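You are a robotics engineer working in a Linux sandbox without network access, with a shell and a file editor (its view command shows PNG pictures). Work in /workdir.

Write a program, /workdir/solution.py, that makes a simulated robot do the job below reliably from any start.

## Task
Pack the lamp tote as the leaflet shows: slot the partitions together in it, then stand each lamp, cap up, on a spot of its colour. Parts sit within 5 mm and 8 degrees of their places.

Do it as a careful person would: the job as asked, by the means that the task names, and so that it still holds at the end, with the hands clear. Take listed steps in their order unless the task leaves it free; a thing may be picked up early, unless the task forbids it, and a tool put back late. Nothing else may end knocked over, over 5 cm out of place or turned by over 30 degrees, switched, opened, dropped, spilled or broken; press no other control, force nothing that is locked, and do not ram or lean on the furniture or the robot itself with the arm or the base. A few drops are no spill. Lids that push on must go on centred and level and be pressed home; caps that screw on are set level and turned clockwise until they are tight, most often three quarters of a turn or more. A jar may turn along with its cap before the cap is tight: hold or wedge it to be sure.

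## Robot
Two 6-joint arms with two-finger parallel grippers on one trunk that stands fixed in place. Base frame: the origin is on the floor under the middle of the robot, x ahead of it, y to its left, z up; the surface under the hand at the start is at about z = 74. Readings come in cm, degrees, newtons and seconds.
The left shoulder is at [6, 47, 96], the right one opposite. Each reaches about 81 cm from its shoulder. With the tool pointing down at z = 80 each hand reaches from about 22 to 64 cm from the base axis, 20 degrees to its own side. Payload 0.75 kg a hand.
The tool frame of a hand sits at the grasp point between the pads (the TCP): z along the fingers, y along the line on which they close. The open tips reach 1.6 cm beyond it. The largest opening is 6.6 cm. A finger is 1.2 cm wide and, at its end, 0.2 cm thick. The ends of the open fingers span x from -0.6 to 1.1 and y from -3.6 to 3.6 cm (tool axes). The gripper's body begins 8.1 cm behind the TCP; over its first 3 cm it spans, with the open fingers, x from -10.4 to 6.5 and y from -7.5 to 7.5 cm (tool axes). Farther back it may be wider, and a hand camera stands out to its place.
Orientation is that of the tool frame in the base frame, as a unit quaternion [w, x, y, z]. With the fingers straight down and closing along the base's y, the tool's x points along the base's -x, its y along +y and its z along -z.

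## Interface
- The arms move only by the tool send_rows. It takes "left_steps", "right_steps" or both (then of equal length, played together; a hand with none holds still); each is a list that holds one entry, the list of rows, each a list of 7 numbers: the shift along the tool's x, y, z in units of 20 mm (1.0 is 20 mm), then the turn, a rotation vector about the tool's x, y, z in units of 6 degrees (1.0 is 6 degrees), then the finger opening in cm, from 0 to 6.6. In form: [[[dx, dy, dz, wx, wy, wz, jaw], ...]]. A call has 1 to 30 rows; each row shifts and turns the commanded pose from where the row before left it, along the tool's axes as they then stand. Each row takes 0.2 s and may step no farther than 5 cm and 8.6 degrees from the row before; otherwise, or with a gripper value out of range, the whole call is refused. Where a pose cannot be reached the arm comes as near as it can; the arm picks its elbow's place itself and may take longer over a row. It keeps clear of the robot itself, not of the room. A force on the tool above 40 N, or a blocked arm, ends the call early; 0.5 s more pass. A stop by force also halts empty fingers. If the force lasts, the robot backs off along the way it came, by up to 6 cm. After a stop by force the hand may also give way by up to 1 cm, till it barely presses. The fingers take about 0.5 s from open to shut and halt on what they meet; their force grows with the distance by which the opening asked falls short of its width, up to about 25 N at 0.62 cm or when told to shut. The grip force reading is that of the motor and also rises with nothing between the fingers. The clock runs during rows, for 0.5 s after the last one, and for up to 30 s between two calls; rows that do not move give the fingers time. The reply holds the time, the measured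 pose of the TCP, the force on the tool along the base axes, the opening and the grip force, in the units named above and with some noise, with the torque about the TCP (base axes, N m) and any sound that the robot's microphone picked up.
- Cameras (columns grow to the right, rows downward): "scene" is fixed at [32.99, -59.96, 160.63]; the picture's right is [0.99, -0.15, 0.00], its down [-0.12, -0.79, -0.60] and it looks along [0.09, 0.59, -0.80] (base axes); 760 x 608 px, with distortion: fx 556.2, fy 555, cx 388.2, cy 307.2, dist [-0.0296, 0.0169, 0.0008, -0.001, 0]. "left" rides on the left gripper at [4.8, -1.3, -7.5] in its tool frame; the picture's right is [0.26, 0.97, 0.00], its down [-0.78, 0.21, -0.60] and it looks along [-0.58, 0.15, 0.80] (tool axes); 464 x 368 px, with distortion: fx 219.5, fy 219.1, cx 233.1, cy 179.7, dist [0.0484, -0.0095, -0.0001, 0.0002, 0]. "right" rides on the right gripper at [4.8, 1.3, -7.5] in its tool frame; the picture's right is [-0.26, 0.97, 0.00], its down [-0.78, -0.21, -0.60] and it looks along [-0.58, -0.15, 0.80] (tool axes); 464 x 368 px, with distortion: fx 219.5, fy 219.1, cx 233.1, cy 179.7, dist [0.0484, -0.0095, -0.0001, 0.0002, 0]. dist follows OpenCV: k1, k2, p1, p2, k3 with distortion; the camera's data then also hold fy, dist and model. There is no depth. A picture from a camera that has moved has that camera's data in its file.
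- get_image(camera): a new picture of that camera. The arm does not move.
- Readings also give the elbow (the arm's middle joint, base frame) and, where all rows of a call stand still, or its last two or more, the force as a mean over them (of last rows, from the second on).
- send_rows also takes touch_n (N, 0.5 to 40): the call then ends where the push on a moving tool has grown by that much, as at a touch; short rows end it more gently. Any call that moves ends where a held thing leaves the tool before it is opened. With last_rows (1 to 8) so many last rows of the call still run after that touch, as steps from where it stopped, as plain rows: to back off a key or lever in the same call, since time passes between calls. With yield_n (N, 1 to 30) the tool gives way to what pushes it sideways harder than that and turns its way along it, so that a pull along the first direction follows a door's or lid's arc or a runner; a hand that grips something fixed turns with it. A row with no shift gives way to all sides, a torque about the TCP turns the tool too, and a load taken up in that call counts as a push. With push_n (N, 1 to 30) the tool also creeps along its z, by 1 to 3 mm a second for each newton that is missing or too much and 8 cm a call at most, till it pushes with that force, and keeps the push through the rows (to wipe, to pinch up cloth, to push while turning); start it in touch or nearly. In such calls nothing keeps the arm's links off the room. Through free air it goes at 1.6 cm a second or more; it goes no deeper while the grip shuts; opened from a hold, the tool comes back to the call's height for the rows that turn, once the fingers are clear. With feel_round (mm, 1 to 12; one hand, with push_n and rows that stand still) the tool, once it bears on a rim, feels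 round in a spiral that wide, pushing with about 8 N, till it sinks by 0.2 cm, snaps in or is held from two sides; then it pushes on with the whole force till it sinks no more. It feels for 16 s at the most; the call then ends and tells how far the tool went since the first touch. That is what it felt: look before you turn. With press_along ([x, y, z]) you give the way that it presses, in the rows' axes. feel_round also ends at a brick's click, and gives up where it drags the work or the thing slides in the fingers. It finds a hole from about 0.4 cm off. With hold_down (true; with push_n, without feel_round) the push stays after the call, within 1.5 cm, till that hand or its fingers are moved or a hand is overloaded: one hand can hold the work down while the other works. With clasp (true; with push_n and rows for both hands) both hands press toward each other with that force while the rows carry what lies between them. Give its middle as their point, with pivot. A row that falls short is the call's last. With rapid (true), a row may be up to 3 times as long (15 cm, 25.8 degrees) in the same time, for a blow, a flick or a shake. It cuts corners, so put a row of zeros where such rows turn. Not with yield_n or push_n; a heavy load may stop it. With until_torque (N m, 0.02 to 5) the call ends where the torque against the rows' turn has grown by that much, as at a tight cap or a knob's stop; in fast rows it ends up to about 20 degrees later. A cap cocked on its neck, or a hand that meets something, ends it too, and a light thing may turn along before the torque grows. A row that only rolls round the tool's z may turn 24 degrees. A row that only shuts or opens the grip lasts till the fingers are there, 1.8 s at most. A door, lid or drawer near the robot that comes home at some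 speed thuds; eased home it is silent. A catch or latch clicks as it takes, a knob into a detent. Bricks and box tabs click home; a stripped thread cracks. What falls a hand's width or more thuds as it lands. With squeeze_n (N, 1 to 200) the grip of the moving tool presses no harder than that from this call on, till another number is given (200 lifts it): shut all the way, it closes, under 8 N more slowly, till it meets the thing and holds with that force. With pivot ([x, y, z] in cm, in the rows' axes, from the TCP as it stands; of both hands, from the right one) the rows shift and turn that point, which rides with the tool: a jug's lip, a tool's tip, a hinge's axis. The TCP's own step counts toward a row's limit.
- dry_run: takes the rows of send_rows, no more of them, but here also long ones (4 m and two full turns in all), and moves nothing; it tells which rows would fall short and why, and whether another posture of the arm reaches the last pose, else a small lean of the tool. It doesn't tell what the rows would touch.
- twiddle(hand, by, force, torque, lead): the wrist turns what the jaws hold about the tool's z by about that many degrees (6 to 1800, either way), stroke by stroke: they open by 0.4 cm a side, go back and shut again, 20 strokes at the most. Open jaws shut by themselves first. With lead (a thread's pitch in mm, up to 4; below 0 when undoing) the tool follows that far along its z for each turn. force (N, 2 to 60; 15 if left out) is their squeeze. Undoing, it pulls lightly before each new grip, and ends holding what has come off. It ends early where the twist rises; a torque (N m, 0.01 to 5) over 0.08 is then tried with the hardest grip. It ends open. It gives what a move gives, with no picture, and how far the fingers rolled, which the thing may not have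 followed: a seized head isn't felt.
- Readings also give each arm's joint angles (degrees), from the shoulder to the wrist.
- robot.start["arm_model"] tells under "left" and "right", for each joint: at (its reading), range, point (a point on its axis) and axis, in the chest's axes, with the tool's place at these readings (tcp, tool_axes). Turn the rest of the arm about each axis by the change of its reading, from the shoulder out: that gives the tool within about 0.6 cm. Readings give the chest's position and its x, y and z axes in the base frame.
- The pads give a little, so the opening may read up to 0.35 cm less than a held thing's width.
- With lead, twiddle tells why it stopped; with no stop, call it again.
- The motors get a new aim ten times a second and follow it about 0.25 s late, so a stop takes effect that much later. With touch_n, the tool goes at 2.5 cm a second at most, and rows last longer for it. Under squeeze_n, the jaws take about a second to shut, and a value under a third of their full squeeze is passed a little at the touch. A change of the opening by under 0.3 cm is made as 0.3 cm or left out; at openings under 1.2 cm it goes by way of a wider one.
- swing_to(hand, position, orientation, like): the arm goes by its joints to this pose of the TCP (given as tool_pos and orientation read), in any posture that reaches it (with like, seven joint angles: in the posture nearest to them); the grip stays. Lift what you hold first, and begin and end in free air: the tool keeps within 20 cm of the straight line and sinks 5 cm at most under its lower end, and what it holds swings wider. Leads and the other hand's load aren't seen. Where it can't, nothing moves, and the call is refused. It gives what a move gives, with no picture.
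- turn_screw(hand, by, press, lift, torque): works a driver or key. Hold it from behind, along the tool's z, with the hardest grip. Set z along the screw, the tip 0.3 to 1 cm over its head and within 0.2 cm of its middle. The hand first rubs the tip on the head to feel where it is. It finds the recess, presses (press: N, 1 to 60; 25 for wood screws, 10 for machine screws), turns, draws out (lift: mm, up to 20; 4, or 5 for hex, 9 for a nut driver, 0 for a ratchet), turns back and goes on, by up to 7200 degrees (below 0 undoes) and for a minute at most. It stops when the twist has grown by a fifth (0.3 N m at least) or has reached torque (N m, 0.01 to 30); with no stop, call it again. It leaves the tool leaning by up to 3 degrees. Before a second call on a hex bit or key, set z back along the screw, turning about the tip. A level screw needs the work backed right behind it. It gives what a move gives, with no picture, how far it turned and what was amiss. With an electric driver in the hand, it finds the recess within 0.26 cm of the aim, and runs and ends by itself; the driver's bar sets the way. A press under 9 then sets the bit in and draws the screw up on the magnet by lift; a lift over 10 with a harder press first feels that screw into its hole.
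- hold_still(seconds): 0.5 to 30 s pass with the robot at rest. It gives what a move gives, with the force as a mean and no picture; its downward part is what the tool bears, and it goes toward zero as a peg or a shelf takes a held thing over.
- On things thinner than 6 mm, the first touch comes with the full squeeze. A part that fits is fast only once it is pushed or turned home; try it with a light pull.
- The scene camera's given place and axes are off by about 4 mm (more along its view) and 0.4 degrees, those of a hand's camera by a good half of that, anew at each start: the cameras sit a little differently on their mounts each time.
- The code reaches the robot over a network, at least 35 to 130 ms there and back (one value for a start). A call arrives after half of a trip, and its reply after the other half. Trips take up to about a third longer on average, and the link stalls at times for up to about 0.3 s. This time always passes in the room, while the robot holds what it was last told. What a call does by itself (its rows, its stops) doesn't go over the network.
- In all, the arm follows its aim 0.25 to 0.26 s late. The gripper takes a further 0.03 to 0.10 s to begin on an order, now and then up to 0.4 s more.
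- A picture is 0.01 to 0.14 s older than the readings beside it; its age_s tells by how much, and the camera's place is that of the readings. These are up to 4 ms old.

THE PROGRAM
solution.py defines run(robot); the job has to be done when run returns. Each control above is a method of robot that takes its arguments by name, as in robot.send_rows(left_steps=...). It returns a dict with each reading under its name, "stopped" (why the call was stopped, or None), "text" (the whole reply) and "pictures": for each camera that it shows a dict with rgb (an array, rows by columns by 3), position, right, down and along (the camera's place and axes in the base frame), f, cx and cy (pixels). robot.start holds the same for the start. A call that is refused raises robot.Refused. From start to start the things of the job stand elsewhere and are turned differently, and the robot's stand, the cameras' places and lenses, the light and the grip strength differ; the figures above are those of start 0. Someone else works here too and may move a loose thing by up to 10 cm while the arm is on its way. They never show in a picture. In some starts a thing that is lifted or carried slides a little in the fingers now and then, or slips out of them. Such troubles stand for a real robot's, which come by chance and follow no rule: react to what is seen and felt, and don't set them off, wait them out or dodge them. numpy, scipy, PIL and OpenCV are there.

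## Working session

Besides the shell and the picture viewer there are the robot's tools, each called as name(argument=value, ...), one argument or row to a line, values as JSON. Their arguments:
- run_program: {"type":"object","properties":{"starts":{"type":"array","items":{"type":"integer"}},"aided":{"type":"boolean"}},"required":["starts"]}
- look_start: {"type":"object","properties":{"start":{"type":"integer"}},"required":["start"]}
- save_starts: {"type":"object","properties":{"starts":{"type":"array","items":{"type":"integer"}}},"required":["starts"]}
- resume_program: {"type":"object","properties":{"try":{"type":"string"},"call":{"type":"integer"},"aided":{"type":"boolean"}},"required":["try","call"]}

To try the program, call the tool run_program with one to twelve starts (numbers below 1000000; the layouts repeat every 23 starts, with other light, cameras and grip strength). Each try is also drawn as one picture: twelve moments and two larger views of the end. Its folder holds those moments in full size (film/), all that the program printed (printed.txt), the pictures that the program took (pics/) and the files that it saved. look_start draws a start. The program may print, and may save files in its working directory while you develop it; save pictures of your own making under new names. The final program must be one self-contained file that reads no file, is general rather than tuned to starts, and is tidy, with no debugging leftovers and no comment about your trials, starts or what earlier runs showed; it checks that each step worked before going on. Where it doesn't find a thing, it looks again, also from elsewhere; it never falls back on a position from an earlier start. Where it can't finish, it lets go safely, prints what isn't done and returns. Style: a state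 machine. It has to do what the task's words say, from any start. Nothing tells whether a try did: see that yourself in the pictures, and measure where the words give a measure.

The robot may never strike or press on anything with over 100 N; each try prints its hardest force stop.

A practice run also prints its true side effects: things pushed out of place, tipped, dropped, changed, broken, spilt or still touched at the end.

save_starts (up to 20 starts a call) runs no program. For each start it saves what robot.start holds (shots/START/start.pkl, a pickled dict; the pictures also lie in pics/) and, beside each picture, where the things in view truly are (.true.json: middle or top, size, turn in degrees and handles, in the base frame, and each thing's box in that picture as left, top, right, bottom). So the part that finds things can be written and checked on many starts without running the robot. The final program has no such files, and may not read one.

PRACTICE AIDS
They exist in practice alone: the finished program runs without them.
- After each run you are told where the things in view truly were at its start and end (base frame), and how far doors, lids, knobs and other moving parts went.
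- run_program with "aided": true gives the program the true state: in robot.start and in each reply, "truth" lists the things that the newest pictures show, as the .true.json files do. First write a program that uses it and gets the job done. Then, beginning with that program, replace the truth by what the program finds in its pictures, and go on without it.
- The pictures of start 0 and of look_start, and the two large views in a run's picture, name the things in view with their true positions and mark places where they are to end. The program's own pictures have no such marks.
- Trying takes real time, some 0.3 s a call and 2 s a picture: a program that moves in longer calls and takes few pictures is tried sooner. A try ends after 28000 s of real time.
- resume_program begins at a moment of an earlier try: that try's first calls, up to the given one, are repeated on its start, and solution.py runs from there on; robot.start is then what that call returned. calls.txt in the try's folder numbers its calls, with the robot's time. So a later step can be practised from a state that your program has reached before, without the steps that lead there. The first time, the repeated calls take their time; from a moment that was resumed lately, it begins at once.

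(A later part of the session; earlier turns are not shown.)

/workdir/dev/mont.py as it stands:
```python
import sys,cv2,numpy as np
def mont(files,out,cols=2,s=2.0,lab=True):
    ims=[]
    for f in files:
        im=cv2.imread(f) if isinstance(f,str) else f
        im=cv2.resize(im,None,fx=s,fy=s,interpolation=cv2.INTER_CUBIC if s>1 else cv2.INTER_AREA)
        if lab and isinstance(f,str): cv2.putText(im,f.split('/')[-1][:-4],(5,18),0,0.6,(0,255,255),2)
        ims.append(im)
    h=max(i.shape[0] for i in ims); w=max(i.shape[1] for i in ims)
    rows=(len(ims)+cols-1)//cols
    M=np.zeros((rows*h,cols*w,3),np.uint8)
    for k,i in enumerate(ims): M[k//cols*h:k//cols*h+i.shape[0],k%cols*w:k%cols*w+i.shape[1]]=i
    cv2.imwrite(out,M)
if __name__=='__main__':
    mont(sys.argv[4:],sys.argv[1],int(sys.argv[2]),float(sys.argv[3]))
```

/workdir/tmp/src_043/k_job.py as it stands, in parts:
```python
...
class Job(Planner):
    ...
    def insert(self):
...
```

run_program(
  starts=[3230,3231,3232,3233,3234,3235,3236,3237,3238,3239,3241,3259],
)

```text
start 3230: the program ran to its end; ended at 1133 s after 496 calls; force stops 0; side effects: none; picture: runs/043_start3230/film.png
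truly, at the start (base frame, cm): grey lamp tote middle [38.9, -10.5, 76.7], turned -91.0 degrees; long partition middle [53.8, -2.5, 77.3], turned -88.0 degrees; short partition middle [59.8, -30.3, 77.3], turned -16.0 degrees; short partition middle [58.7, -34.2, 77.3], turned -16.0 degrees; short partition middle [57.6, -38.0, 77.3], turned -16.0 degrees; short partition middle [56.5, -41.9, 77.3], turned -16.0 degrees; red reflector lamp middle [27.7, 21.5, 77.8], turned 172.0 degrees; red reflector lamp middle [33.1, -42.1, 77.8], turned -49.0 degrees; yellow reflector lamp middle [58.7, 20.9, 77.8], turned 43.0 degrees; yellow reflector lamp middle [38.9, 23.5, 77.8], turned 120.0 degrees; green reflector lamp middle [40.4, -32.8, 77.8], turned 58.0 degrees; green reflector lamp middle [64.5, 9.3, 77.8], turned 54.0 degrees; blue reflector lamp middle [48.2, 13.4, 77.8], turned -117.0 degrees; blue reflector lamp middle [27.5, -20.4, 77.8], turned 70.0 degrees; white reflector lamp middle [48.1, 31.6, 77.8], turned -174.0 degrees; white reflector lamp middle [35.0, 11.2, 77.8], turned -38.0 degrees
truly, at the end (base frame, cm): grey lamp tote middle [38.9, -10.4, 76.7], turned -91.0 degrees; long partition middle [38.9, -10.4, 76.9], turned -91.0 degrees; short partition middle [38.8, -13.3, 76.9], turned -4.0 degrees; short partition middle [38.7, -19.0, 76.9], turned -2.0 degrees; short partition middle [39.2, -1.9, 76.9], turned -2.0 degrees; short partition middle [39.0, -7.6, 76.9], turned -1.0 degrees; red reflector lamp middle [42.1, 0.9, 78.2], turned -129.0 degrees; yellow reflector lamp middle [41.9, -4.7, 78.2], turned 27.0 degrees; green reflector lamp middle [41.8, -10.5, 78.2], turned 73.0 degrees; green reflector lamp middle [36.2, -10.2, 78.2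], turned 23.0 degrees; blue reflector lamp middle [36.1, -16.1, 78.2], turned -43.0 degrees; blue reflector lamp middle [41.6, -16.3, 78.2], turned 145.0 degrees; white reflector lamp middle [35.9, -21.8, 78.2], turned 109.0 degrees; white reflector lamp middle [41.4, -21.9, 78.2], turned 36.0 degrees; wide partition holder middle [58.1, -36.2, 75.1], turned -16.0 degrees
The tote is packed.

start 3231: the program ran to its end; ended at 1121 s after 525 calls; force stops 0; side effects: none; picture: runs/043_start3231/film.png
truly, at the start (base frame, cm): grey lamp tote middle [50.7, -16.6, 76.7], turned -88.0 degrees; long partition middle [65.1, -16.9, 77.3], turned -114.0 degrees; short partition middle [52.4, -36.4, 77.3], turned 2.0 degrees; short partition middle [52.5, -40.4, 77.3], turned 2.0 degrees; short partition middle [52.7, -44.3, 77.3], turned 2.0 degrees; short partition middle [52.8, -48.3, 77.3], turned 2.0 degrees; red reflector lamp middle [37.8, 1.1, 77.8], turned -76.0 degrees; red reflector lamp middle [33.1, -28.7, 77.8], turned 146.0 degrees; yellow reflector lamp middle [47.4, 14.5, 77.8], turned 38.0 degrees; yellow reflector lamp middle [38.2, 27.9, 77.8], turned 171.0 degrees; green reflector lamp middle [68.0, -38.4, 77.8], turned -131.0 degrees; green reflector lamp middle [65.6, 16.4, 77.8], turned 146.0 degrees; blue reflector lamp middle [34.2, -11.6, 77.8], turned 123.0 degrees; blue reflector lamp middle [37.7, -40.8, 77.8], turned 82.0 degrees; white reflector lamp middle [64.7, 26.2, 77.8], turned -49.0 degrees; white reflector lamp middle [35.0, 13.3, 77.8], turned -87.0 degrees
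truly, at the end (base frame, cm): grey lamp tote middle [50.9, -16.4, 76.7], turned -88.0 degrees; long partition middle [50.9, -16.4, 76.9], turned -89.0 degrees; short partition middle [51.0, -19.2, 76.9], turned 1.0 degrees; short partition middle [51.2, -24.9, 76.9], turned 1.0 degrees; short partition middle [50.7, -7.8, 76.9], turned 1.0 degrees; short partition middle [50.9, -13.5, 76.9], turned 2.0 degrees; red reflector lamp middle [53.5, -5.0, 78.2], turned -88.0 degrees; yellow reflector lamp middle [48.1, -10.8, 78.2], turned 70.0 degrees; yellow reflector lamp middle [53.6, -10.5, 78.2], turned 126.0 degrees; green reflector lamp middle [53.9, -16.4, 78.2], turned -113.0 degrees; green reflector lamp middle [48.2, -16.5, 78.2], turned 58.0 degrees; blue reflector lamp middle [53.9, -22.0, 78.2], turned 125.0 degrees; blue reflector lamp middle [48.2, -22.1, 78.2], turned 115.0 degrees; white reflector lamp middle [54.2, -27.7, 78.2], turned 163.0 degrees; white reflector lamp middle [48.5, -27.6, 78.2], turned -10.0 degrees; wide partition holder middle [52.6, -42.2, 75.1], turned 2.0 degrees
The tote is packed.

start 3232: the program ran to its end; ended at 1136 s after 489 calls; force stops 0; side effects: none; picture: runs/043_start3232/film.png
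truly, at the start (base frame, cm): grey lamp tote middle [43.0, -5.8, 76.7], turned -94.0 degrees; long partition middle [58.5, 0.9, 77.3], turned -77.0 degrees; short partition middle [48.8, -26.4, 77.3], turned -3.0 degrees; short partition middle [48.6, -30.4, 77.3], turned -3.0 degrees; short partition middle [48.4, -34.3, 77.3], turned -3.0 degrees; short partition middle [48.2, -38.3, 77.3], turned -3.0 degrees; red reflector lamp middle [40.1, 28.8, 77.8], turned 96.0 degrees; red reflector lamp middle [30.5, -28.0, 77.8], turned -91.0 degrees; yellow reflector lamp middle [62.8, 21.9, 77.8], turned -172.0 degrees; yellow reflector lamp middle [71.6, 25.1, 77.8], turned -150.0 degrees; green reflector lamp middle [60.0, -21.0, 77.8], turned -121.0 degrees; green reflector lamp middle [51.1, 35.9, 77.8], turned 86.0 degrees; blue reflector lamp middle [43.9, 18.6, 77.8], turned -40.0 degrees; blue reflector lamp middle [28.3, -9.2, 77.8], turned -118.0 degrees; white reflector lamp middle [32.3, 18.9, 77.8], turned -37.0 degrees; white reflector lamp middle [43.3, 42.0, 77.8], turned -176.0 degrees
truly, at the end (base frame, cm): grey lamp tote middle [43.0, -6.0, 76.7], turned -94.0 degrees; long partition middle [43.0, -5.9, 76.9], turned -94.0 degrees; short partition middle [43.5, 2.6, 76.9], turned -3.0 degrees; short partition middle [42.8, -8.7, 76.9], turned -3.0 degrees; short partition middle [42.5, -14.4, 76.9], turned -3.0 degrees; short partition middle [43.2, -3.1, 76.9], turned -4.0 degrees; red reflector lamp middle [46.5, 5.3, 78.2], turned 32.0 degrees; red reflector lamp middle [40.8, 5.6, 78.2], turned -154.0 degrees; yellow reflector lamp middle [46.2, -0.5, 78.2], turned 170.0 degrees; yellow reflector lamp middle [40.4, -0.2, 78.2], turned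 101.0 degrees; green reflector lamp middle [45.8, -6.2, 78.2], turned -34.0 degrees; green reflector lamp middle [40.1, -5.9, 78.2], turned 7.0 degrees; blue reflector lamp middle [39.8, -11.6, 78.2], turned -118.0 degrees; blue reflector lamp middle [45.4, -11.9, 78.2], turned -137.0 degrees; white reflector lamp middle [44.8, -17.7, 78.2], turned 38.0 degrees; white reflector lamp middle [39.4, -17.3, 78.2], turned -149.0 degrees
The tote is packed.

start 3233: the program ran to its end; ended at 1112 s after 502 calls; force stops 0; side effects: none; picture: runs/043_start3233/film.png
truly, at the start (base frame, cm): grey lamp tote middle [37.4, -7.8, 76.7], turned -86.0 degrees; long partition middle [53.8, -8.6, 77.3], turned -82.0 degrees; short partition middle [42.7, -28.4, 77.3], turned -20.0 degrees; short partition middle [41.4, -32.2, 77.3], turned -20.0 degrees; short partition middle [40.0, -36.0, 77.3], turned -20.0 degrees; short partition middle [38.6, -39.7, 77.3], turned -20.0 degrees; red reflector lamp middle [42.2, 17.3, 77.8], turned -128.0 degrees; red reflector lamp middle [24.4, -17.1, 77.8], turned -111.0 degrees; yellow reflector lamp middle [34.4, 30.1, 77.8], turned -114.0 degrees; yellow reflector lamp middle [22.4, -0.6, 77.8], turned -88.0 degrees; green reflector lamp middle [40.6, -49.0, 77.8], turned -112.0 degrees; green reflector lamp middle [53.7, 12.0, 77.8], turned -65.0 degrees; blue reflector lamp middle [25.2, 7.3, 77.8], turned -151.0 degrees; blue reflector lamp middle [28.4, -33.6, 77.8], turned -90.0 degrees; white reflector lamp middle [62.0, 23.6, 77.8], turned -32.0 degrees; white reflector lamp middle [25.4, 17.3, 77.8], turned -66.0 degrees
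truly, at the end (base frame, cm): grey lamp tote middle [37.4, -7.7, 76.7], turned -86.0 degrees; long partition middle [37.3, -7.6, 76.9], turned -87.0 degrees; short partition middle [37.5, -10.5, 76.9], turned 4.0 degrees; short partition middle [37.9, -16.2, 76.9], turned 3.0 degrees; short partition middle [36.8, 0.9, 76.9], turned 3.0 degrees; short partition middle [37.2, -4.8, 76.9], turned 4.0 degrees; red reflector lamp middle [39.4, 3.9, 78.2], turned -124.0 degrees; red reflector lamp middle [33.7, 3.5, 78.2], turned -122.0 degrees; yellow reflector lamp middle [34.1, -2.2, 78.2], turned -122.0 degrees; yellow reflector lamp middle [39.8, -1.8, 78.2], turned -54.0 degrees; green reflector lamp middle [40.1, -7.4, 78.2], turned -63.0 degrees; green reflector lamp middle [34.6, -7.9, 78.2], turned -61.0 degrees; blue reflector lamp middle [34.9, -13.5, 78.2], turned -178.0 degrees; blue reflector lamp middle [40.5, -13.2, 78.2], turned -72.0 degrees; white reflector lamp middle [35.3, -19.1, 78.2], turned -88.0 degrees; white reflector lamp middle [40.6, -18.8, 78.2], turned -33.0 degrees
Trouble in fetch: the yellow lamp is not seen in its place
The tote is packed.

start 3234: the program ran to its end; ended at 1132 s after 502 calls; force stops 0; side effects: none; picture: runs/043_start3234/film.png
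truly, at the start (base frame, cm): grey lamp tote middle [38.8, 6.0, 76.7], turned -81.0 degrees; long partition middle [52.0, 2.5, 77.3], turned -96.0 degrees; short partition middle [49.2, -24.1, 77.3], turned -20.0 degrees; short partition middle [47.9, -27.9, 77.3], turned -20.0 degrees; short partition middle [46.6, -31.6, 77.3], turned -20.0 degrees; short partition middle [45.2, -35.4, 77.3], turned -20.0 degrees; red reflector lamp middle [30.3, 42.8, 77.8], turned -6.0 degrees; red reflector lamp middle [33.6, -26.5, 77.8], turned 12.0 degrees; yellow reflector lamp middle [42.0, 28.1, 77.8], turned -39.0 degrees; yellow reflector lamp middle [43.0, 38.9, 77.8], turned -108.0 degrees; green reflector lamp middle [34.9, -15.7, 77.8], turned -168.0 degrees; green reflector lamp middle [61.2, 23.0, 77.8], turned 142.0 degrees; blue reflector lamp middle [51.9, 25.9, 77.8], turned 179.0 degrees; blue reflector lamp middle [26.3, -26.4, 77.8], turned -100.0 degrees; white reflector lamp middle [27.1, 31.2, 77.8], turned 72.0 degrees; white reflector lamp middle [24.5, 15.5, 77.8], turned 60.0 degrees
truly, at the end (base frame, cm): grey lamp tote middle [38.9, 6.0, 76.7], turned -81.0 degrees; long partition middle [38.9, 6.1, 76.9], turned -81.0 degrees; short partition middle [38.5, 8.8, 76.9], turned 9.0 degrees; short partition middle [37.6, 14.5, 76.9], turned -171.0 degrees; short partition middle [39.4, 3.3, 76.9], turned 9.0 degrees; short partition middle [40.2, -2.4, 76.9], turned 9.0 degrees; red reflector lamp middle [40.0, 17.7, 78.2], turned -25.0 degrees; red reflector lamp middle [34.3, 16.7, 78.2], turned -68.0 degrees; yellow reflector lamp middle [40.8, 12.1, 78.2], turned -44.0 degrees; yellow reflector lamp middle [35.3, 11.4, 78.2], turned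 -39.0 degrees; green reflector lamp middle [36.3, 5.7, 78.2], turned -159.0 degrees; green reflector lamp middle [41.6, 6.6, 78.2], turned 136.0 degrees; blue reflector lamp middle [42.7, 1.0, 78.2], turned 174.0 degrees; blue reflector lamp middle [37.0, -0.1, 78.2], turned 1.0 degrees; white reflector lamp middle [37.9, -5.6, 78.2], turned -9.0 degrees; white reflector lamp middle [43.5, -4.8, 78.2], turned 25.0 degrees
The tote is packed.

start 3235: the program ran to its end; ended at 1141 s after 503 calls; force stops 0; side effects: none; picture: runs/043_start3235/film.png
truly, at the start (base frame, cm): grey lamp tote middle [43.3, -0.9, 76.7], turned -86.0 degrees; long partition middle [56.5, 2.0, 77.3], turned -90.0 degrees; short partition middle [49.5, -25.0, 77.3], turned -13.0 degrees; short partition middle [48.6, -28.9, 77.3], turned -13.0 degrees; short partition middle [47.7, -32.8, 77.3], turned -13.0 degrees; short partition middle [46.8, -36.7, 77.3], turned -13.0 degrees; red reflector lamp middle [47.6, 21.5, 77.8], turned 166.0 degrees; red reflector lamp middle [29.9, -9.6, 77.8], turned 12.0 degrees; yellow reflector lamp middle [29.1, 12.2, 77.8], turned -130.0 degrees; yellow reflector lamp middle [38.9, 34.8, 77.8], turned -28.0 degrees; green reflector lamp middle [56.3, -16.7, 77.8], turned 94.0 degrees; green reflector lamp middle [55.8, 27.6, 77.8], turned -63.0 degrees; blue reflector lamp middle [56.5, 42.2, 77.8], turned 144.0 degrees; blue reflector lamp middle [29.1, -21.1, 77.8], turned 62.0 degrees; white reflector lamp middle [35.5, 24.4, 77.8], turned 83.0 degrees; white reflector lamp middle [42.7, 44.6, 77.8], turned 60.0 degrees
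truly, at the end (base frame, cm): grey lamp tote middle [43.4, -1.0, 76.7], turned -86.0 degrees; long partition middle [43.4, -1.1, 76.9], turned -86.0 degrees; short partition middle [42.9, 7.5, 76.9], turned 4.0 degrees; short partition middle [44.0, -9.6, 76.9], turned 4.0 degrees; short partition middle [43.3, 1.8, 76.9], turned 3.0 degrees; short partition middle [43.5, -4.0, 76.9], turned 3.0 degrees; red reflector lamp middle [39.8, 10.1, 78.2], turned 154.0 degrees; red reflector lamp middle [45.4, 10.8, 78.2], turned 136.0 degrees; yellow reflector lamp middle [45.9, 4.9, 78.2], turned -111.0 degrees; yellow reflector lamp middle [40.2, 4.4, 78.2], turned -55.0 degrees; green reflector lamp middle [46.2, -0.8, 78.2], turned 122.0 degrees; green reflector lamp middle [40.6, -1.1, 78.2], turned -74.0 degrees; blue reflector lamp middle [40.9, -6.9, 78.2], turned 133.0 degrees; blue reflector lamp middle [46.7, -6.5, 78.2], turned 4.0 degrees; white reflector lamp middle [41.3, -12.5, 78.2], turned 88.0 degrees; white reflector lamp middle [46.9, -12.2, 78.2], turned 83.0 degrees
Trouble in fetch: the green lamp is not seen in its place
The tote is packed.

start 3236: the program ran to its end; ended at 1183 s after 526 calls; force stops 0; side effects: none; picture: runs/043_start3236/film.png
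truly, at the start (base frame, cm): grey lamp tote middle [36.5, -7.4, 76.7], turned -85.0 degrees; long partition middle [54.3, -5.9, 77.3], turned -87.0 degrees; short partition middle [46.7, -32.8, 77.3], turned -10.0 degrees; short partition middle [46.0, -36.8, 77.3], turned -10.0 degrees; short partition middle [45.3, -40.7, 77.3], turned -10.0 degrees; short partition middle [44.6, -44.6, 77.3], turned -10.0 degrees; red reflector lamp middle [54.8, 14.3, 77.8], turned -88.0 degrees; red reflector lamp middle [21.8, -40.0, 77.8], turned 162.0 degrees; yellow reflector lamp middle [23.2, 34.9, 77.8], turned 54.0 degrees; yellow reflector lamp middle [32.9, 14.3, 77.8], turned -132.0 degrees; green reflector lamp middle [41.8, 17.8, 77.8], turned 101.0 degrees; blue reflector lamp middle [23.1, -2.2, 77.8], turned 10.0 degrees; blue reflector lamp middle [52.9, -25.8, 77.8], turned -3.0 degrees; white reflector lamp middle [40.9, 31.3, 77.8], turned -15.0 degrees; white reflector lamp middle [28.0, 25.4, 77.8], turned -3.0 degrees; narrow partition holder middle [54.3, -5.9, 75.1], turned -87.0 degrees
truly, at the end (base frame, cm): grey lamp tote middle [42.5, -8.3, 76.7], turned -85.0 degrees; long partition middle [42.6, -8.2, 76.9], turned -85.0 degrees; short partition middle [41.8, 0.2, 76.9], turned 4.0 degrees; short partition middle [42.8, -11.1, 76.9], turned 5.0 degrees; short partition middle [43.4, -16.7, 76.9], turned 5.0 degrees; short partition middle [42.3, -5.4, 76.9], turned 4.0 degrees; red reflector lamp middle [44.3, 3.4, 78.2], turned -98.0 degrees; red reflector lamp middle [38.7, 2.8, 78.2], turned 62.0 degrees; yellow reflector lamp middle [44.8, -2.3, 78.2], turned 134.0 degrees; yellow reflector lamp middle [39.2, -2.7, 78.2], turned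 -126.0 degrees; green reflector lamp middle [45.4, -8.0, 78.2], turned 5.0 degrees; green reflector lamp middle [39.4, -8.4, 78.2], turned 61.0 degrees; blue reflector lamp middle [45.8, -13.7, 78.2], turned 0.0 degrees; blue reflector lamp middle [40.0, -14.3, 78.2], turned 17.0 degrees; white reflector lamp middle [40.7, -19.9, 78.2], turned -70.0 degrees; white reflector lamp middle [46.5, -19.4, 78.2], turned -40.0 degrees
The tote is packed.

start 3237: the program ran to its end; ended at 1192 s after 520 calls; force stops 0; side effects: none; picture: runs/043_start3237/film.png
truly, at the start (base frame, cm): grey lamp tote middle [34.5, 1.8, 76.7], turned -89.0 degrees; long partition middle [50.3, -5.9, 77.3], turned -90.0 degrees; short partition middle [39.6, -23.0, 77.3], turned 4.0 degrees; short partition middle [39.9, -27.0, 77.3], turned 4.0 degrees; short partition middle [40.2, -31.0, 77.3], turned 4.0 degrees; short partition middle [40.4, -35.0, 77.3], turned 4.0 degrees; red reflector lamp middle [66.0, 28.0, 77.8], turned 138.0 degrees; red reflector lamp middle [25.9, -18.8, 77.8], turned 14.0 degrees; yellow reflector lamp middle [26.9, 22.4, 77.8], turned 23.0 degrees; yellow reflector lamp middle [28.3, 33.9, 77.8], turned -40.0 degrees; green reflector lamp middle [29.3, -30.5, 77.8], turned -94.0 degrees; green reflector lamp middle [51.4, 36.3, 77.8], turned 11.0 degrees; blue reflector lamp middle [42.4, 39.8, 77.8], turned 114.0 degrees; blue reflector lamp middle [23.4, 4.8, 77.8], turned 30.0 degrees; white reflector lamp middle [38.5, 30.9, 77.8], turned -17.0 degrees; white reflector lamp middle [51.2, 22.4, 77.8], turned 77.0 degrees
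truly, at the end (base frame, cm): grey lamp tote middle [34.4, 1.9, 76.7], turned -90.0 degrees; long partition middle [34.3, 1.9, 76.9], turned -90.0 degrees; short partition middle [34.4, -0.9, 76.9], turned 0.0 degrees; short partition middle [34.4, -6.7, 76.9], turned -1.0 degrees; short partition middle [34.4, 10.4, 76.9], turned 179.0 degrees; short partition middle [34.4, 4.8, 76.9], turned -1.0 degrees; red reflector lamp middle [37.1, 13.0, 78.2], turned 19.0 degrees; red reflector lamp middle [31.6, 13.3, 78.2], turned -61.0 degrees; yellow reflector lamp middle [37.2, 7.5, 78.2], turned 8.0 degrees; yellow reflector lamp middle [31.5, 7.5, 78.2], turned -75.0 degrees; green reflector lamp middle [31.4, 2.0, 78.2], turned -87.0 degrees; green reflector lamp middle [37.3, 1.8, 78.2], turned -35.0 degrees; blue reflector lamp middle [31.7, -3.9, 78.2], turned 38.0 degrees; blue reflector lamp middle [37.0, -4.1, 78.2], turned 90.0 degrees; white reflector lamp middle [37.4, -9.5, 78.2], turned -92.0 degrees; white reflector lamp middle [31.5, -9.5, 78.2], turned 32.0 degrees
The tote is packed.

start 3238: the program ran to its end; ended at 1141 s after 496 calls; force stops 0; side effects: none; picture: runs/043_start3238/film.png
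truly, at the start (base frame, cm): grey lamp tote middle [37.7, -4.3, 76.7], turned -87.0 degrees; long partition middle [49.2, -11.9, 77.3], turned -92.0 degrees; short partition middle [47.2, -32.2, 77.3], turned -5.0 degrees; short partition middle [46.8, -36.2, 77.3], turned -5.0 degrees; short partition middle [46.4, -40.2, 77.3], turned -5.0 degrees; short partition middle [46.1, -44.2, 77.3], turned -5.0 degrees; red reflector lamp middle [58.1, 11.2, 77.8], turned -122.0 degrees; red reflector lamp middle [32.4, -30.5, 77.8], turned -30.0 degrees; yellow reflector lamp middle [22.7, -9.5, 77.8], turned 164.0 degrees; yellow reflector lamp middle [27.9, 24.6, 77.8], turned -53.0 degrees; green reflector lamp middle [29.3, -43.7, 77.8], turned -99.0 degrees; green reflector lamp middle [40.3, 18.2, 77.8], turned 99.0 degrees; blue reflector lamp middle [60.3, 22.8, 77.8], turned 72.0 degrees; blue reflector lamp middle [22.7, -17.9, 77.8], turned 113.0 degrees; white reflector lamp middle [41.3, 29.0, 77.8], turned 153.0 degrees; white reflector lamp middle [23.6, 13.8, 77.8], turned -133.0 degrees
truly, at the end (base frame, cm): grey lamp tote middle [37.8, -4.3, 76.7], turned -87.0 degrees; long partition middle [37.8, -4.2, 76.9], turned -87.0 degrees; short partition middle [37.3, 4.3, 76.9], turned 3.0 degrees; short partition middle [37.9, -7.1, 76.9], turned 3.0 degrees; short partition middle [38.3, -12.8, 76.9], turned 3.0 degrees; short partition middle [37.6, -1.4, 76.9], turned 3.0 degrees; red reflector lamp middle [39.8, 7.4, 78.2], turned 137.0 degrees; red reflector lamp middle [34.3, 7.0, 78.2], turned -66.0 degrees; yellow reflector lamp middle [40.3, 1.5, 78.2], turned 92.0 degrees; yellow reflector lamp middle [34.6, 1.2, 78.2], turned -50.0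 degrees; green reflector lamp middle [40.7, -4.2, 78.2], turned -66.0 degrees; green reflector lamp middle [34.9, -4.4, 78.2], turned 98.0 degrees; blue reflector lamp middle [35.2, -10.1, 78.2], turned 62.0 degrees; blue reflector lamp middle [41.0, -9.8, 78.2], turned -153.0 degrees; white reflector lamp middle [35.7, -15.8, 78.2], turned 141.0 degrees; white reflector lamp middle [41.3, -15.4, 78.2], turned -175.0 degrees
The tote is packed.

start 3239: the program ran to its end; ended at 1236 s after 537 calls; force stops 0; side effects: none; picture: runs/043_start3239/film.png
truly, at the start (base frame, cm): grey lamp tote middle [50.3, -4.0, 76.7], turned -87.0 degrees; long partition middle [63.1, -15.0, 77.3], turned -95.0 degrees; short partition middle [46.9, -22.9, 77.3], turned -3.0 degrees; short partition middle [46.7, -26.8, 77.3], turned -3.0 degrees; short partition middle [46.4, -30.8, 77.3], turned -3.0 degrees; short partition middle [46.2, -34.8, 77.3], turned -3.0 degrees; red reflector lamp middle [56.0, 16.7, 77.8], turned -21.0 degrees; red reflector lamp middle [57.6, -40.2, 77.8], turned 2.0 degrees; yellow reflector lamp middle [35.4, -0.1, 77.8], turned -111.0 degrees; yellow reflector lamp middle [34.6, 23.9, 77.8], turned 144.0 degrees; green reflector lamp middle [31.9, -28.4, 77.8], turned 120.0 degrees; green reflector lamp middle [71.4, 20.8, 77.8], turned -120.0 degrees; blue reflector lamp middle [46.5, 18.8, 77.8], turned -160.0 degrees; blue reflector lamp middle [36.6, -8.8, 77.8], turned -15.0 degrees; white reflector lamp middle [47.5, 30.7, 77.8], turned 21.0 degrees; white reflector lamp middle [34.7, 7.5, 77.8], turned 176.0 degrees
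truly, at the end (base frame, cm): grey lamp tote middle [50.4, -3.9, 76.7], turned -87.0 degrees; long partition middle [50.3, -3.9, 76.9], turned -87.0 degrees; short partition middle [50.2, -1.1, 76.9], turned 2.0 degrees; short partition middle [50.6, -6.8, 76.9], turned 2.0 degrees; short partition middle [49.9, 4.7, 76.9], turned -177.0 degrees; short partition middle [50.9, -12.5, 76.9], turned 3.0 degrees; red reflector lamp middle [52.6, 7.6, 78.2], turned -33.0 degrees; red reflector lamp middle [46.7, 7.2, 78.2], turned 5.0 degrees; yellow reflector lamp middle [53.0, 1.9, 78.2], turned -93.0 degrees; yellow reflector lamp middle [47.2, 1.7, 78.2], turned 179.0 degrees; green reflector lamp middle [53.1, -3.8, 78.2], turned 63.0 degrees; green reflector lamp middle [47.6, -4.0, 78.2], turned -101.0 degrees; blue reflector lamp middle [47.8, -9.7, 78.2], turned -110.0 degrees; blue reflector lamp middle [53.5, -9.5, 78.2], turned -27.0 degrees; white reflector lamp middle [53.8, -15.2, 78.2], turned -20.0 degrees; white reflector lamp middle [48.1, -15.5, 78.2], turned 164.0 degrees
The tote is packed.

start 3241: the program ran to its end; ended at 1240 s after 562 calls; force stops 0; side effects: none; picture: runs/043_start3241/film.png
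truly, at the start (base frame, cm): grey lamp tote middle [46.5, 6.3, 76.7], turned -90.0 degrees; long partition middle [60.4, 6.0, 77.3], turned -88.0 degrees; short partition middle [58.8, -25.5, 77.3], turned -39.0 degrees; short partition middle [56.3, -28.6, 77.3], turned -39.0 degrees; short partition middle [53.9, -31.8, 77.3], turned -39.0 degrees; short partition middle [51.4, -34.9, 77.3], turned -39.0 degrees; red reflector lamp middle [32.5, 38.0, 77.8], turned 87.0 degrees; red reflector lamp middle [33.4, -36.0, 77.8], turned -168.0 degrees; yellow reflector lamp middle [66.1, 19.9, 77.8], turned -86.0 degrees; yellow reflector lamp middle [71.7, 31.8, 77.8], turned 162.0 degrees; green reflector lamp middle [37.0, -16.3, 77.8], turned -172.0 degrees; green reflector lamp middle [62.9, 41.8, 77.8], turned -134.0 degrees; blue reflector lamp middle [43.7, 31.8, 77.8], turned -157.0 degrees; blue reflector lamp middle [33.4, 0.7, 77.8], turned -50.0 degrees; white reflector lamp middle [33.0, 29.8, 77.8], turned 33.0 degrees; white reflector lamp middle [34.7, 19.3, 77.8], turned -170.0 degrees
truly, at the end (base frame, cm): grey lamp tote middle [46.5, 6.2, 76.7], turned -90.0 degrees; long partition middle [46.4, 6.2, 76.9], turned -90.0 degrees; short partition middle [46.4, 14.7, 76.9], turned -180.0 degrees; short partition middle [46.4, 8.9, 76.9], turned -180.0 degrees; short partition middle [46.4, 3.3, 76.9], turned -1.0 degrees; short partition middle [46.4, -2.5, 76.9], turned -1.0 degrees; red reflector lamp middle [43.5, 17.7, 78.2], turned 72.0 degrees; red reflector lamp middle [49.1, 17.6, 78.2], turned -108.0 degrees; yellow reflector lamp middle [49.2, 11.9, 78.2], turned -177.0 degrees; yellow reflector lamp middle [43.5, 12.0, 78.2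], turned -139.0 degrees; green reflector lamp middle [43.6, 6.2, 78.2], turned 127.0 degrees; green reflector lamp middle [49.2, 6.2, 78.2], turned -165.0 degrees; blue reflector lamp middle [43.5, 0.5, 78.2], turned -173.0 degrees; blue reflector lamp middle [49.3, 0.6, 78.2], turned -81.0 degrees; white reflector lamp middle [49.2, -5.3, 78.2], turned 92.0 degrees; white reflector lamp middle [43.7, -5.2, 78.2], turned -140.0 degrees
The tote is packed.

start 3259: the program ran to its end; ended at 1167 s after 526 calls; force stops 0; side effects: none; picture: runs/043_start3259/film.png
truly, at the start (base frame, cm): grey lamp tote middle [36.5, -7.4, 76.7], turned -85.0 degrees; long partition middle [54.3, -5.9, 77.3], turned -87.0 degrees; short partition middle [46.7, -32.8, 77.3], turned -10.0 degrees; short partition middle [46.0, -36.8, 77.3], turned -10.0 degrees; short partition middle [45.3, -40.7, 77.3], turned -10.0 degrees; short partition middle [44.6, -44.6, 77.3], turned -10.0 degrees; red reflector lamp middle [54.8, 14.3, 77.8], turned -88.0 degrees; red reflector lamp middle [21.8, -40.0, 77.8], turned 162.0 degrees; yellow reflector lamp middle [23.2, 34.9, 77.8], turned 54.0 degrees; yellow reflector lamp middle [32.9, 14.3, 77.8], turned -132.0 degrees; green reflector lamp middle [24.1, -25.3, 77.8], turned 1.0 degrees; green reflector lamp middle [41.8, 17.8, 77.8], turned 101.0 degrees; blue reflector lamp middle [23.1, -2.2, 77.8], turned 10.0 degrees; blue reflector lamp middle [52.9, -25.8, 77.8], turned -3.0 degrees; white reflector lamp middle [40.9, 31.3, 77.8], turned -15.0 degrees; white reflector lamp middle [28.0, 25.4, 77.8], turned -3.0 degrees
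truly, at the end (base frame, cm): grey lamp tote middle [36.6, -7.0, 76.7], turned -85.0 degrees; long partition middle [36.6, -7.0, 76.9], turned -85.0 degrees; short partition middle [36.8, -9.9, 76.9], turned 5.0 degrees; short partition middle [37.3, -15.5, 76.9], turned 4.0 degrees; short partition middle [36.3, -4.2, 76.9], turned 5.0 degrees; short partition middle [35.8, 1.4, 76.9], turned 5.0 degrees; red reflector lamp middle [32.7, 4.1, 78.2], turned -99.0 degrees; red reflector lamp middle [38.3, 4.5, 78.2], turned 62.0 degrees; yellow reflector lamp middle [33.2, -1.6, 78.2], turned 45.0 degrees; yellow reflector lamp middle [38.9, -1.2, 78.2], turned -127.0 degrees; green reflector lamp middle [39.4, -6.8, 78.2], turned 6.0 degrees; green reflector lamp middle [33.7, -7.4, 78.2], turned 104.0 degrees; blue reflector lamp middle [39.7, -12.5, 78.2], turned 91.0 degrees; blue reflector lamp middle [34.2, -12.9, 78.2], turned 17.0 degrees; white reflector lamp middle [34.8, -18.6, 78.2], turned 50.0 degrees; white reflector lamp middle [40.4, -18.1, 78.2], turned -57.0 degrees
Trouble in fetch: the red lamp is not seen in its place
The tote is packed.
```

```bash
cd /workdir && cat > tmp/e043.txt <<'E'
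3230 | 38.9 -10.4 -91 | 38.9 -10.4 76.9 -91 | 38.8 -13.3 76.9 -4 38.7 -19.0 76.9 -2 39.2 -1.9 76.9 -2 39.0 -7.6 76.9 -1 | r 42.1 0.9 78.2 y 41.9 -4.7 78.2 g 41.8 -10.5 78.2 g 36.2 -10.2 78.2 b 36.1 -16.1 78.2 b 41.6 -16.3 78.2 w 35.9 -21.8 78.2 w 41.4 -21.9 78.2
3231 | 50.9 -16.4 -88 | 50.9 -16.4 76.9 -89 | 51.0 -19.2 76.9 1 51.2 -24.9 76.9 1 50.7 -7.8 76.9 1 50.9 -13.5 76.9 2 | r 53.5 -5.0 78.2 y 48.1 -10.8 78.2 y 53.6 -10.5 78.2 g 53.9 -16.4 78.2 g 48.2 -16.5 78.2 b 53.9 -22.0 78.2 b 48.2 -22.1 78.2 w 54.2 -27.7 78.2 w 48.5 -27.6 78.2
3232 | 43.0 -6.0 -94 | 43.0 -5.9 76.9 -94 | 43.5 2.6 76.9 -3 42.8 -8.7 76.9 -3 42.5 -14.4 76.9 -3 43.2 -3.1 76.9 -4 | r 46.5 5.3 78.2 r 40.8 5.6 78.2 y 46.2 -0.5 78.2 y 40.4 -0.2 78.2 g 45.8 -6.2 78.2 g 40.1 -5.9 78.2 b 39.8 -11.6 78.2 b 45.4 -11.9 78.2 w 44.8 -17.7 78.2 w 39.4 -17.3 78.2
3233 | 37.4 -7.7 -86 | 37.3 -7.6 76.9 -87 | 37.5 -10.5 76.9 4 37.9 -16.2 76.9 3 36.8 0.9 76.9 3 37.2 -4.8 76.9 4 | r 39.4 3.9 78.2 r 33.7 3.5 78.2 y 34.1 -2.2 78.2 y 39.8 -1.8 78.2 g 40.1 -7.4 78.2 g 34.6 -7.9 78.2 b 34.9 -13.5 78.2 b 40.5 -13.2 78.2 w 35.3 -19.1 78.2 w 40.6 -18.8 78.2
3234 | 38.9 6.0 -81 | 38.9 6.1 76.9 -81 | 38.5 8.8 76.9 9 37.6 14.5 76.9 -171 39.4 3.3 76.9 9 40.2 -2.4 76.9 9 | r 40.0 17.7 78.2 r 34.3 16.7 78.2 y 40.8 12.1 78.2 y 35.3 11.4 78.2 g 36.3 5.7 78.2 g 41.6 6.6 78.2 b 42.7 1.0 78.2 b 37.0 -0.1 78.2 w 37.9 -5.6 78.2 w 43.5 -4.8 78.2
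3235 | 43.4 -1.0 -86 | 43.4 -1.1 76.9 -86 | 42.9 7.5 76.9 4 44.0 -9.6 76.9 4 43.3 1.8 76.9 3 43.5 -4.0 76.9 3 | r 39.8 10.1 78.2 r 45.4 10.8 78.2 y 45.9 4.9 78.2 y 40.2 4.4 78.2 g 46.2 -0.8 78.2 g 40.6 -1.1 78.2 b 40.9 -6.9 78.2 b 46.7 -6.5 78.2 w 41.3 -12.5 78.2 w 46.9 -12.2 78.2
3236 | 42.5 -8.3 -85 | 42.6 -8.2 76.9 -85 | 41.8 0.2 76.9 4 42.8 -11.1 76.9 5 43.4 -16.7 76.9 5 42.3 -5.4 76.9 4 | r 44.3 3.4 78.2 r 38.7 2.8 78.2 y 44.8 -2.3 78.2 y 39.2 -2.7 78.2 g 45.4 -8.0 78.2 g 39.4 -8.4 78.2 b 45.8 -13.7 78.2 b 40.0 -14.3 78.2 w 40.7 -19.9 78.2 w 46.5 -19.4 78.2
3237 | 34.4 1.9 -90 | 34.3 1.9 76.9 -90 | 34.4 -0.9 76.9 0 34.4 -6.7 76.9 -1 34.4 10.4 76.9 179 34.4 4.8 76.9 -1 | r 37.1 13.0 78.2 r 31.6 13.3 78.2 y 37.2 7.5 78.2 y 31.5 7.5 78.2 g 31.4 2.0 78.2 g 37.3 1.8 78.2 b 31.7 -3.9 78.2 b 37.0 -4.1 78.2 w 37.4 -9.5 78.2 w 31.5 -9.5 78.2
3238 | 37.8 -4.3 -87 | 37.8 -4.2 76.9 -87 | 37.3 4.3 76.9 3 37.9 -7.1 76.9 3 38.3 -12.8 76.9 3 37.6 -1.4 76.9 3 | r 39.8 7.4 78.2 r 34.3 7.0 78.2 y 40.3 1.5 78.2 y 34.6 1.2 78.2 g 40.7 -4.2 78.2 g 34.9 -4.4 78.2 b 35.2 -10.1 78.2 b 41.0 -9.8 78.2 w 35.7 -15.8 78.2 w 41.3 -15.4 78.2
3239 | 50.4 -3.9 -87 | 50.3 -3.9 76.9 -87 | 50.2 -1.1 76.9 2 50.6 -6.8 76.9 2 49.9 4.7 76.9 -177 50.9 -12.5 76.9 3 | r 52.6 7.6 78.2 r 46.7 7.2 78.2 y 53.0 1.9 78.2 y 47.2 1.7 78.2 g 53.1 -3.8 78.2 g 47.6 -4.0 78.2 b 47.8 -9.7 78.2 b 53.5 -9.5 78.2 w 53.8 -15.2 78.2 w 48.1 -15.5 78.2
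3241 | 46.5 6.2 -90 | 46.4 6.2 76.9 -90 | 46.4 14.7 76.9 -180 46.4 8.9 76.9 -180 46.4 3.3 76.9 -1 46.4 -2.5 76.9 -1 | r 43.5 17.7 78.2 r 49.1 17.6 78.2 y 49.2 11.9 78.2 y 43.5 12.0 78.2 g 43.6 6.2 78.2 g 49.2 6.2 78.2 b 43.5 0.5 78.2 b 49.3 0.6 78.2 w 49.2 -5.3 78.2 w 43.7 -5.2 78.2
3259 | 36.6 -7.0 -85 | 36.6 -7.0 76.9 -85 | 36.8 -9.9 76.9 5 37.3 -15.5 76.9 4 36.3 -4.2 76.9 5 35.8 1.4 76.9 5 | r 32.7 4.1 78.2 r 38.3 4.5 78.2 y 33.2 -1.6 78.2 y 38.9 -1.2 78.2 g 39.4 -6.8 78.2 g 33.7 -7.4 78.2 b 39.7 -12.5 78.2 b 34.2 -12.9 78.2 w 34.8 -18.6 78.2 w 40.4 -18.1 78.2
E
python dev/endchk.py tmp/e043.txt; python - <<'E'
import glob,sys
sys.path.insert(0,'/workdir/dev')
from mont import mont
F=[]
for s in (3230,3231):
    f=sorted(glob.glob('/workdir/runs/043_start%d/pics/*.png'%s),key=lambda p:int(p.split('/')[-1].split('_')[0])); F+=f[-4:-1]
mont(F,'/workdir/tmp/b.png',3,1.0)
E
```

```text
3230 shorts 4 lamps 8 worst g 0.21 angle 3 over .35: []
3231 shorts 4 lamps 9 worst w 0.30 angle 1 over .35: []
3232 shorts 4 lamps 10 worst w 0.28 angle 1 over .35: []
3233 shorts 4 lamps 10 worst w 0.44 angle 1 over .35: [('w', np.float64(0.44))]
3234 shorts 4 lamps 10 worst g 0.26 angle 0 over .35: []
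3235 shorts 4 lamps 10 worst r 0.23 angle 1 over .35: []
3236 shorts 4 lamps 10 worst g 0.30 angle 1 over .35: []
3237 shorts 4 lamps 10 worst b 0.39 angle 1 over .35: [('b', np.float64(0.39))]
3238 shorts 4 lamps 10 worst r 0.30 angle 0 over .35: []
3239 shorts 4 lamps 10 worst r 0.29 angle 1 over .35: []
3241 shorts 4 lamps 10 worst r 0.25 angle 1 over .35: []
3259 shorts 4 lamps 10 worst b 0.25 angle 1 over .35: []
```

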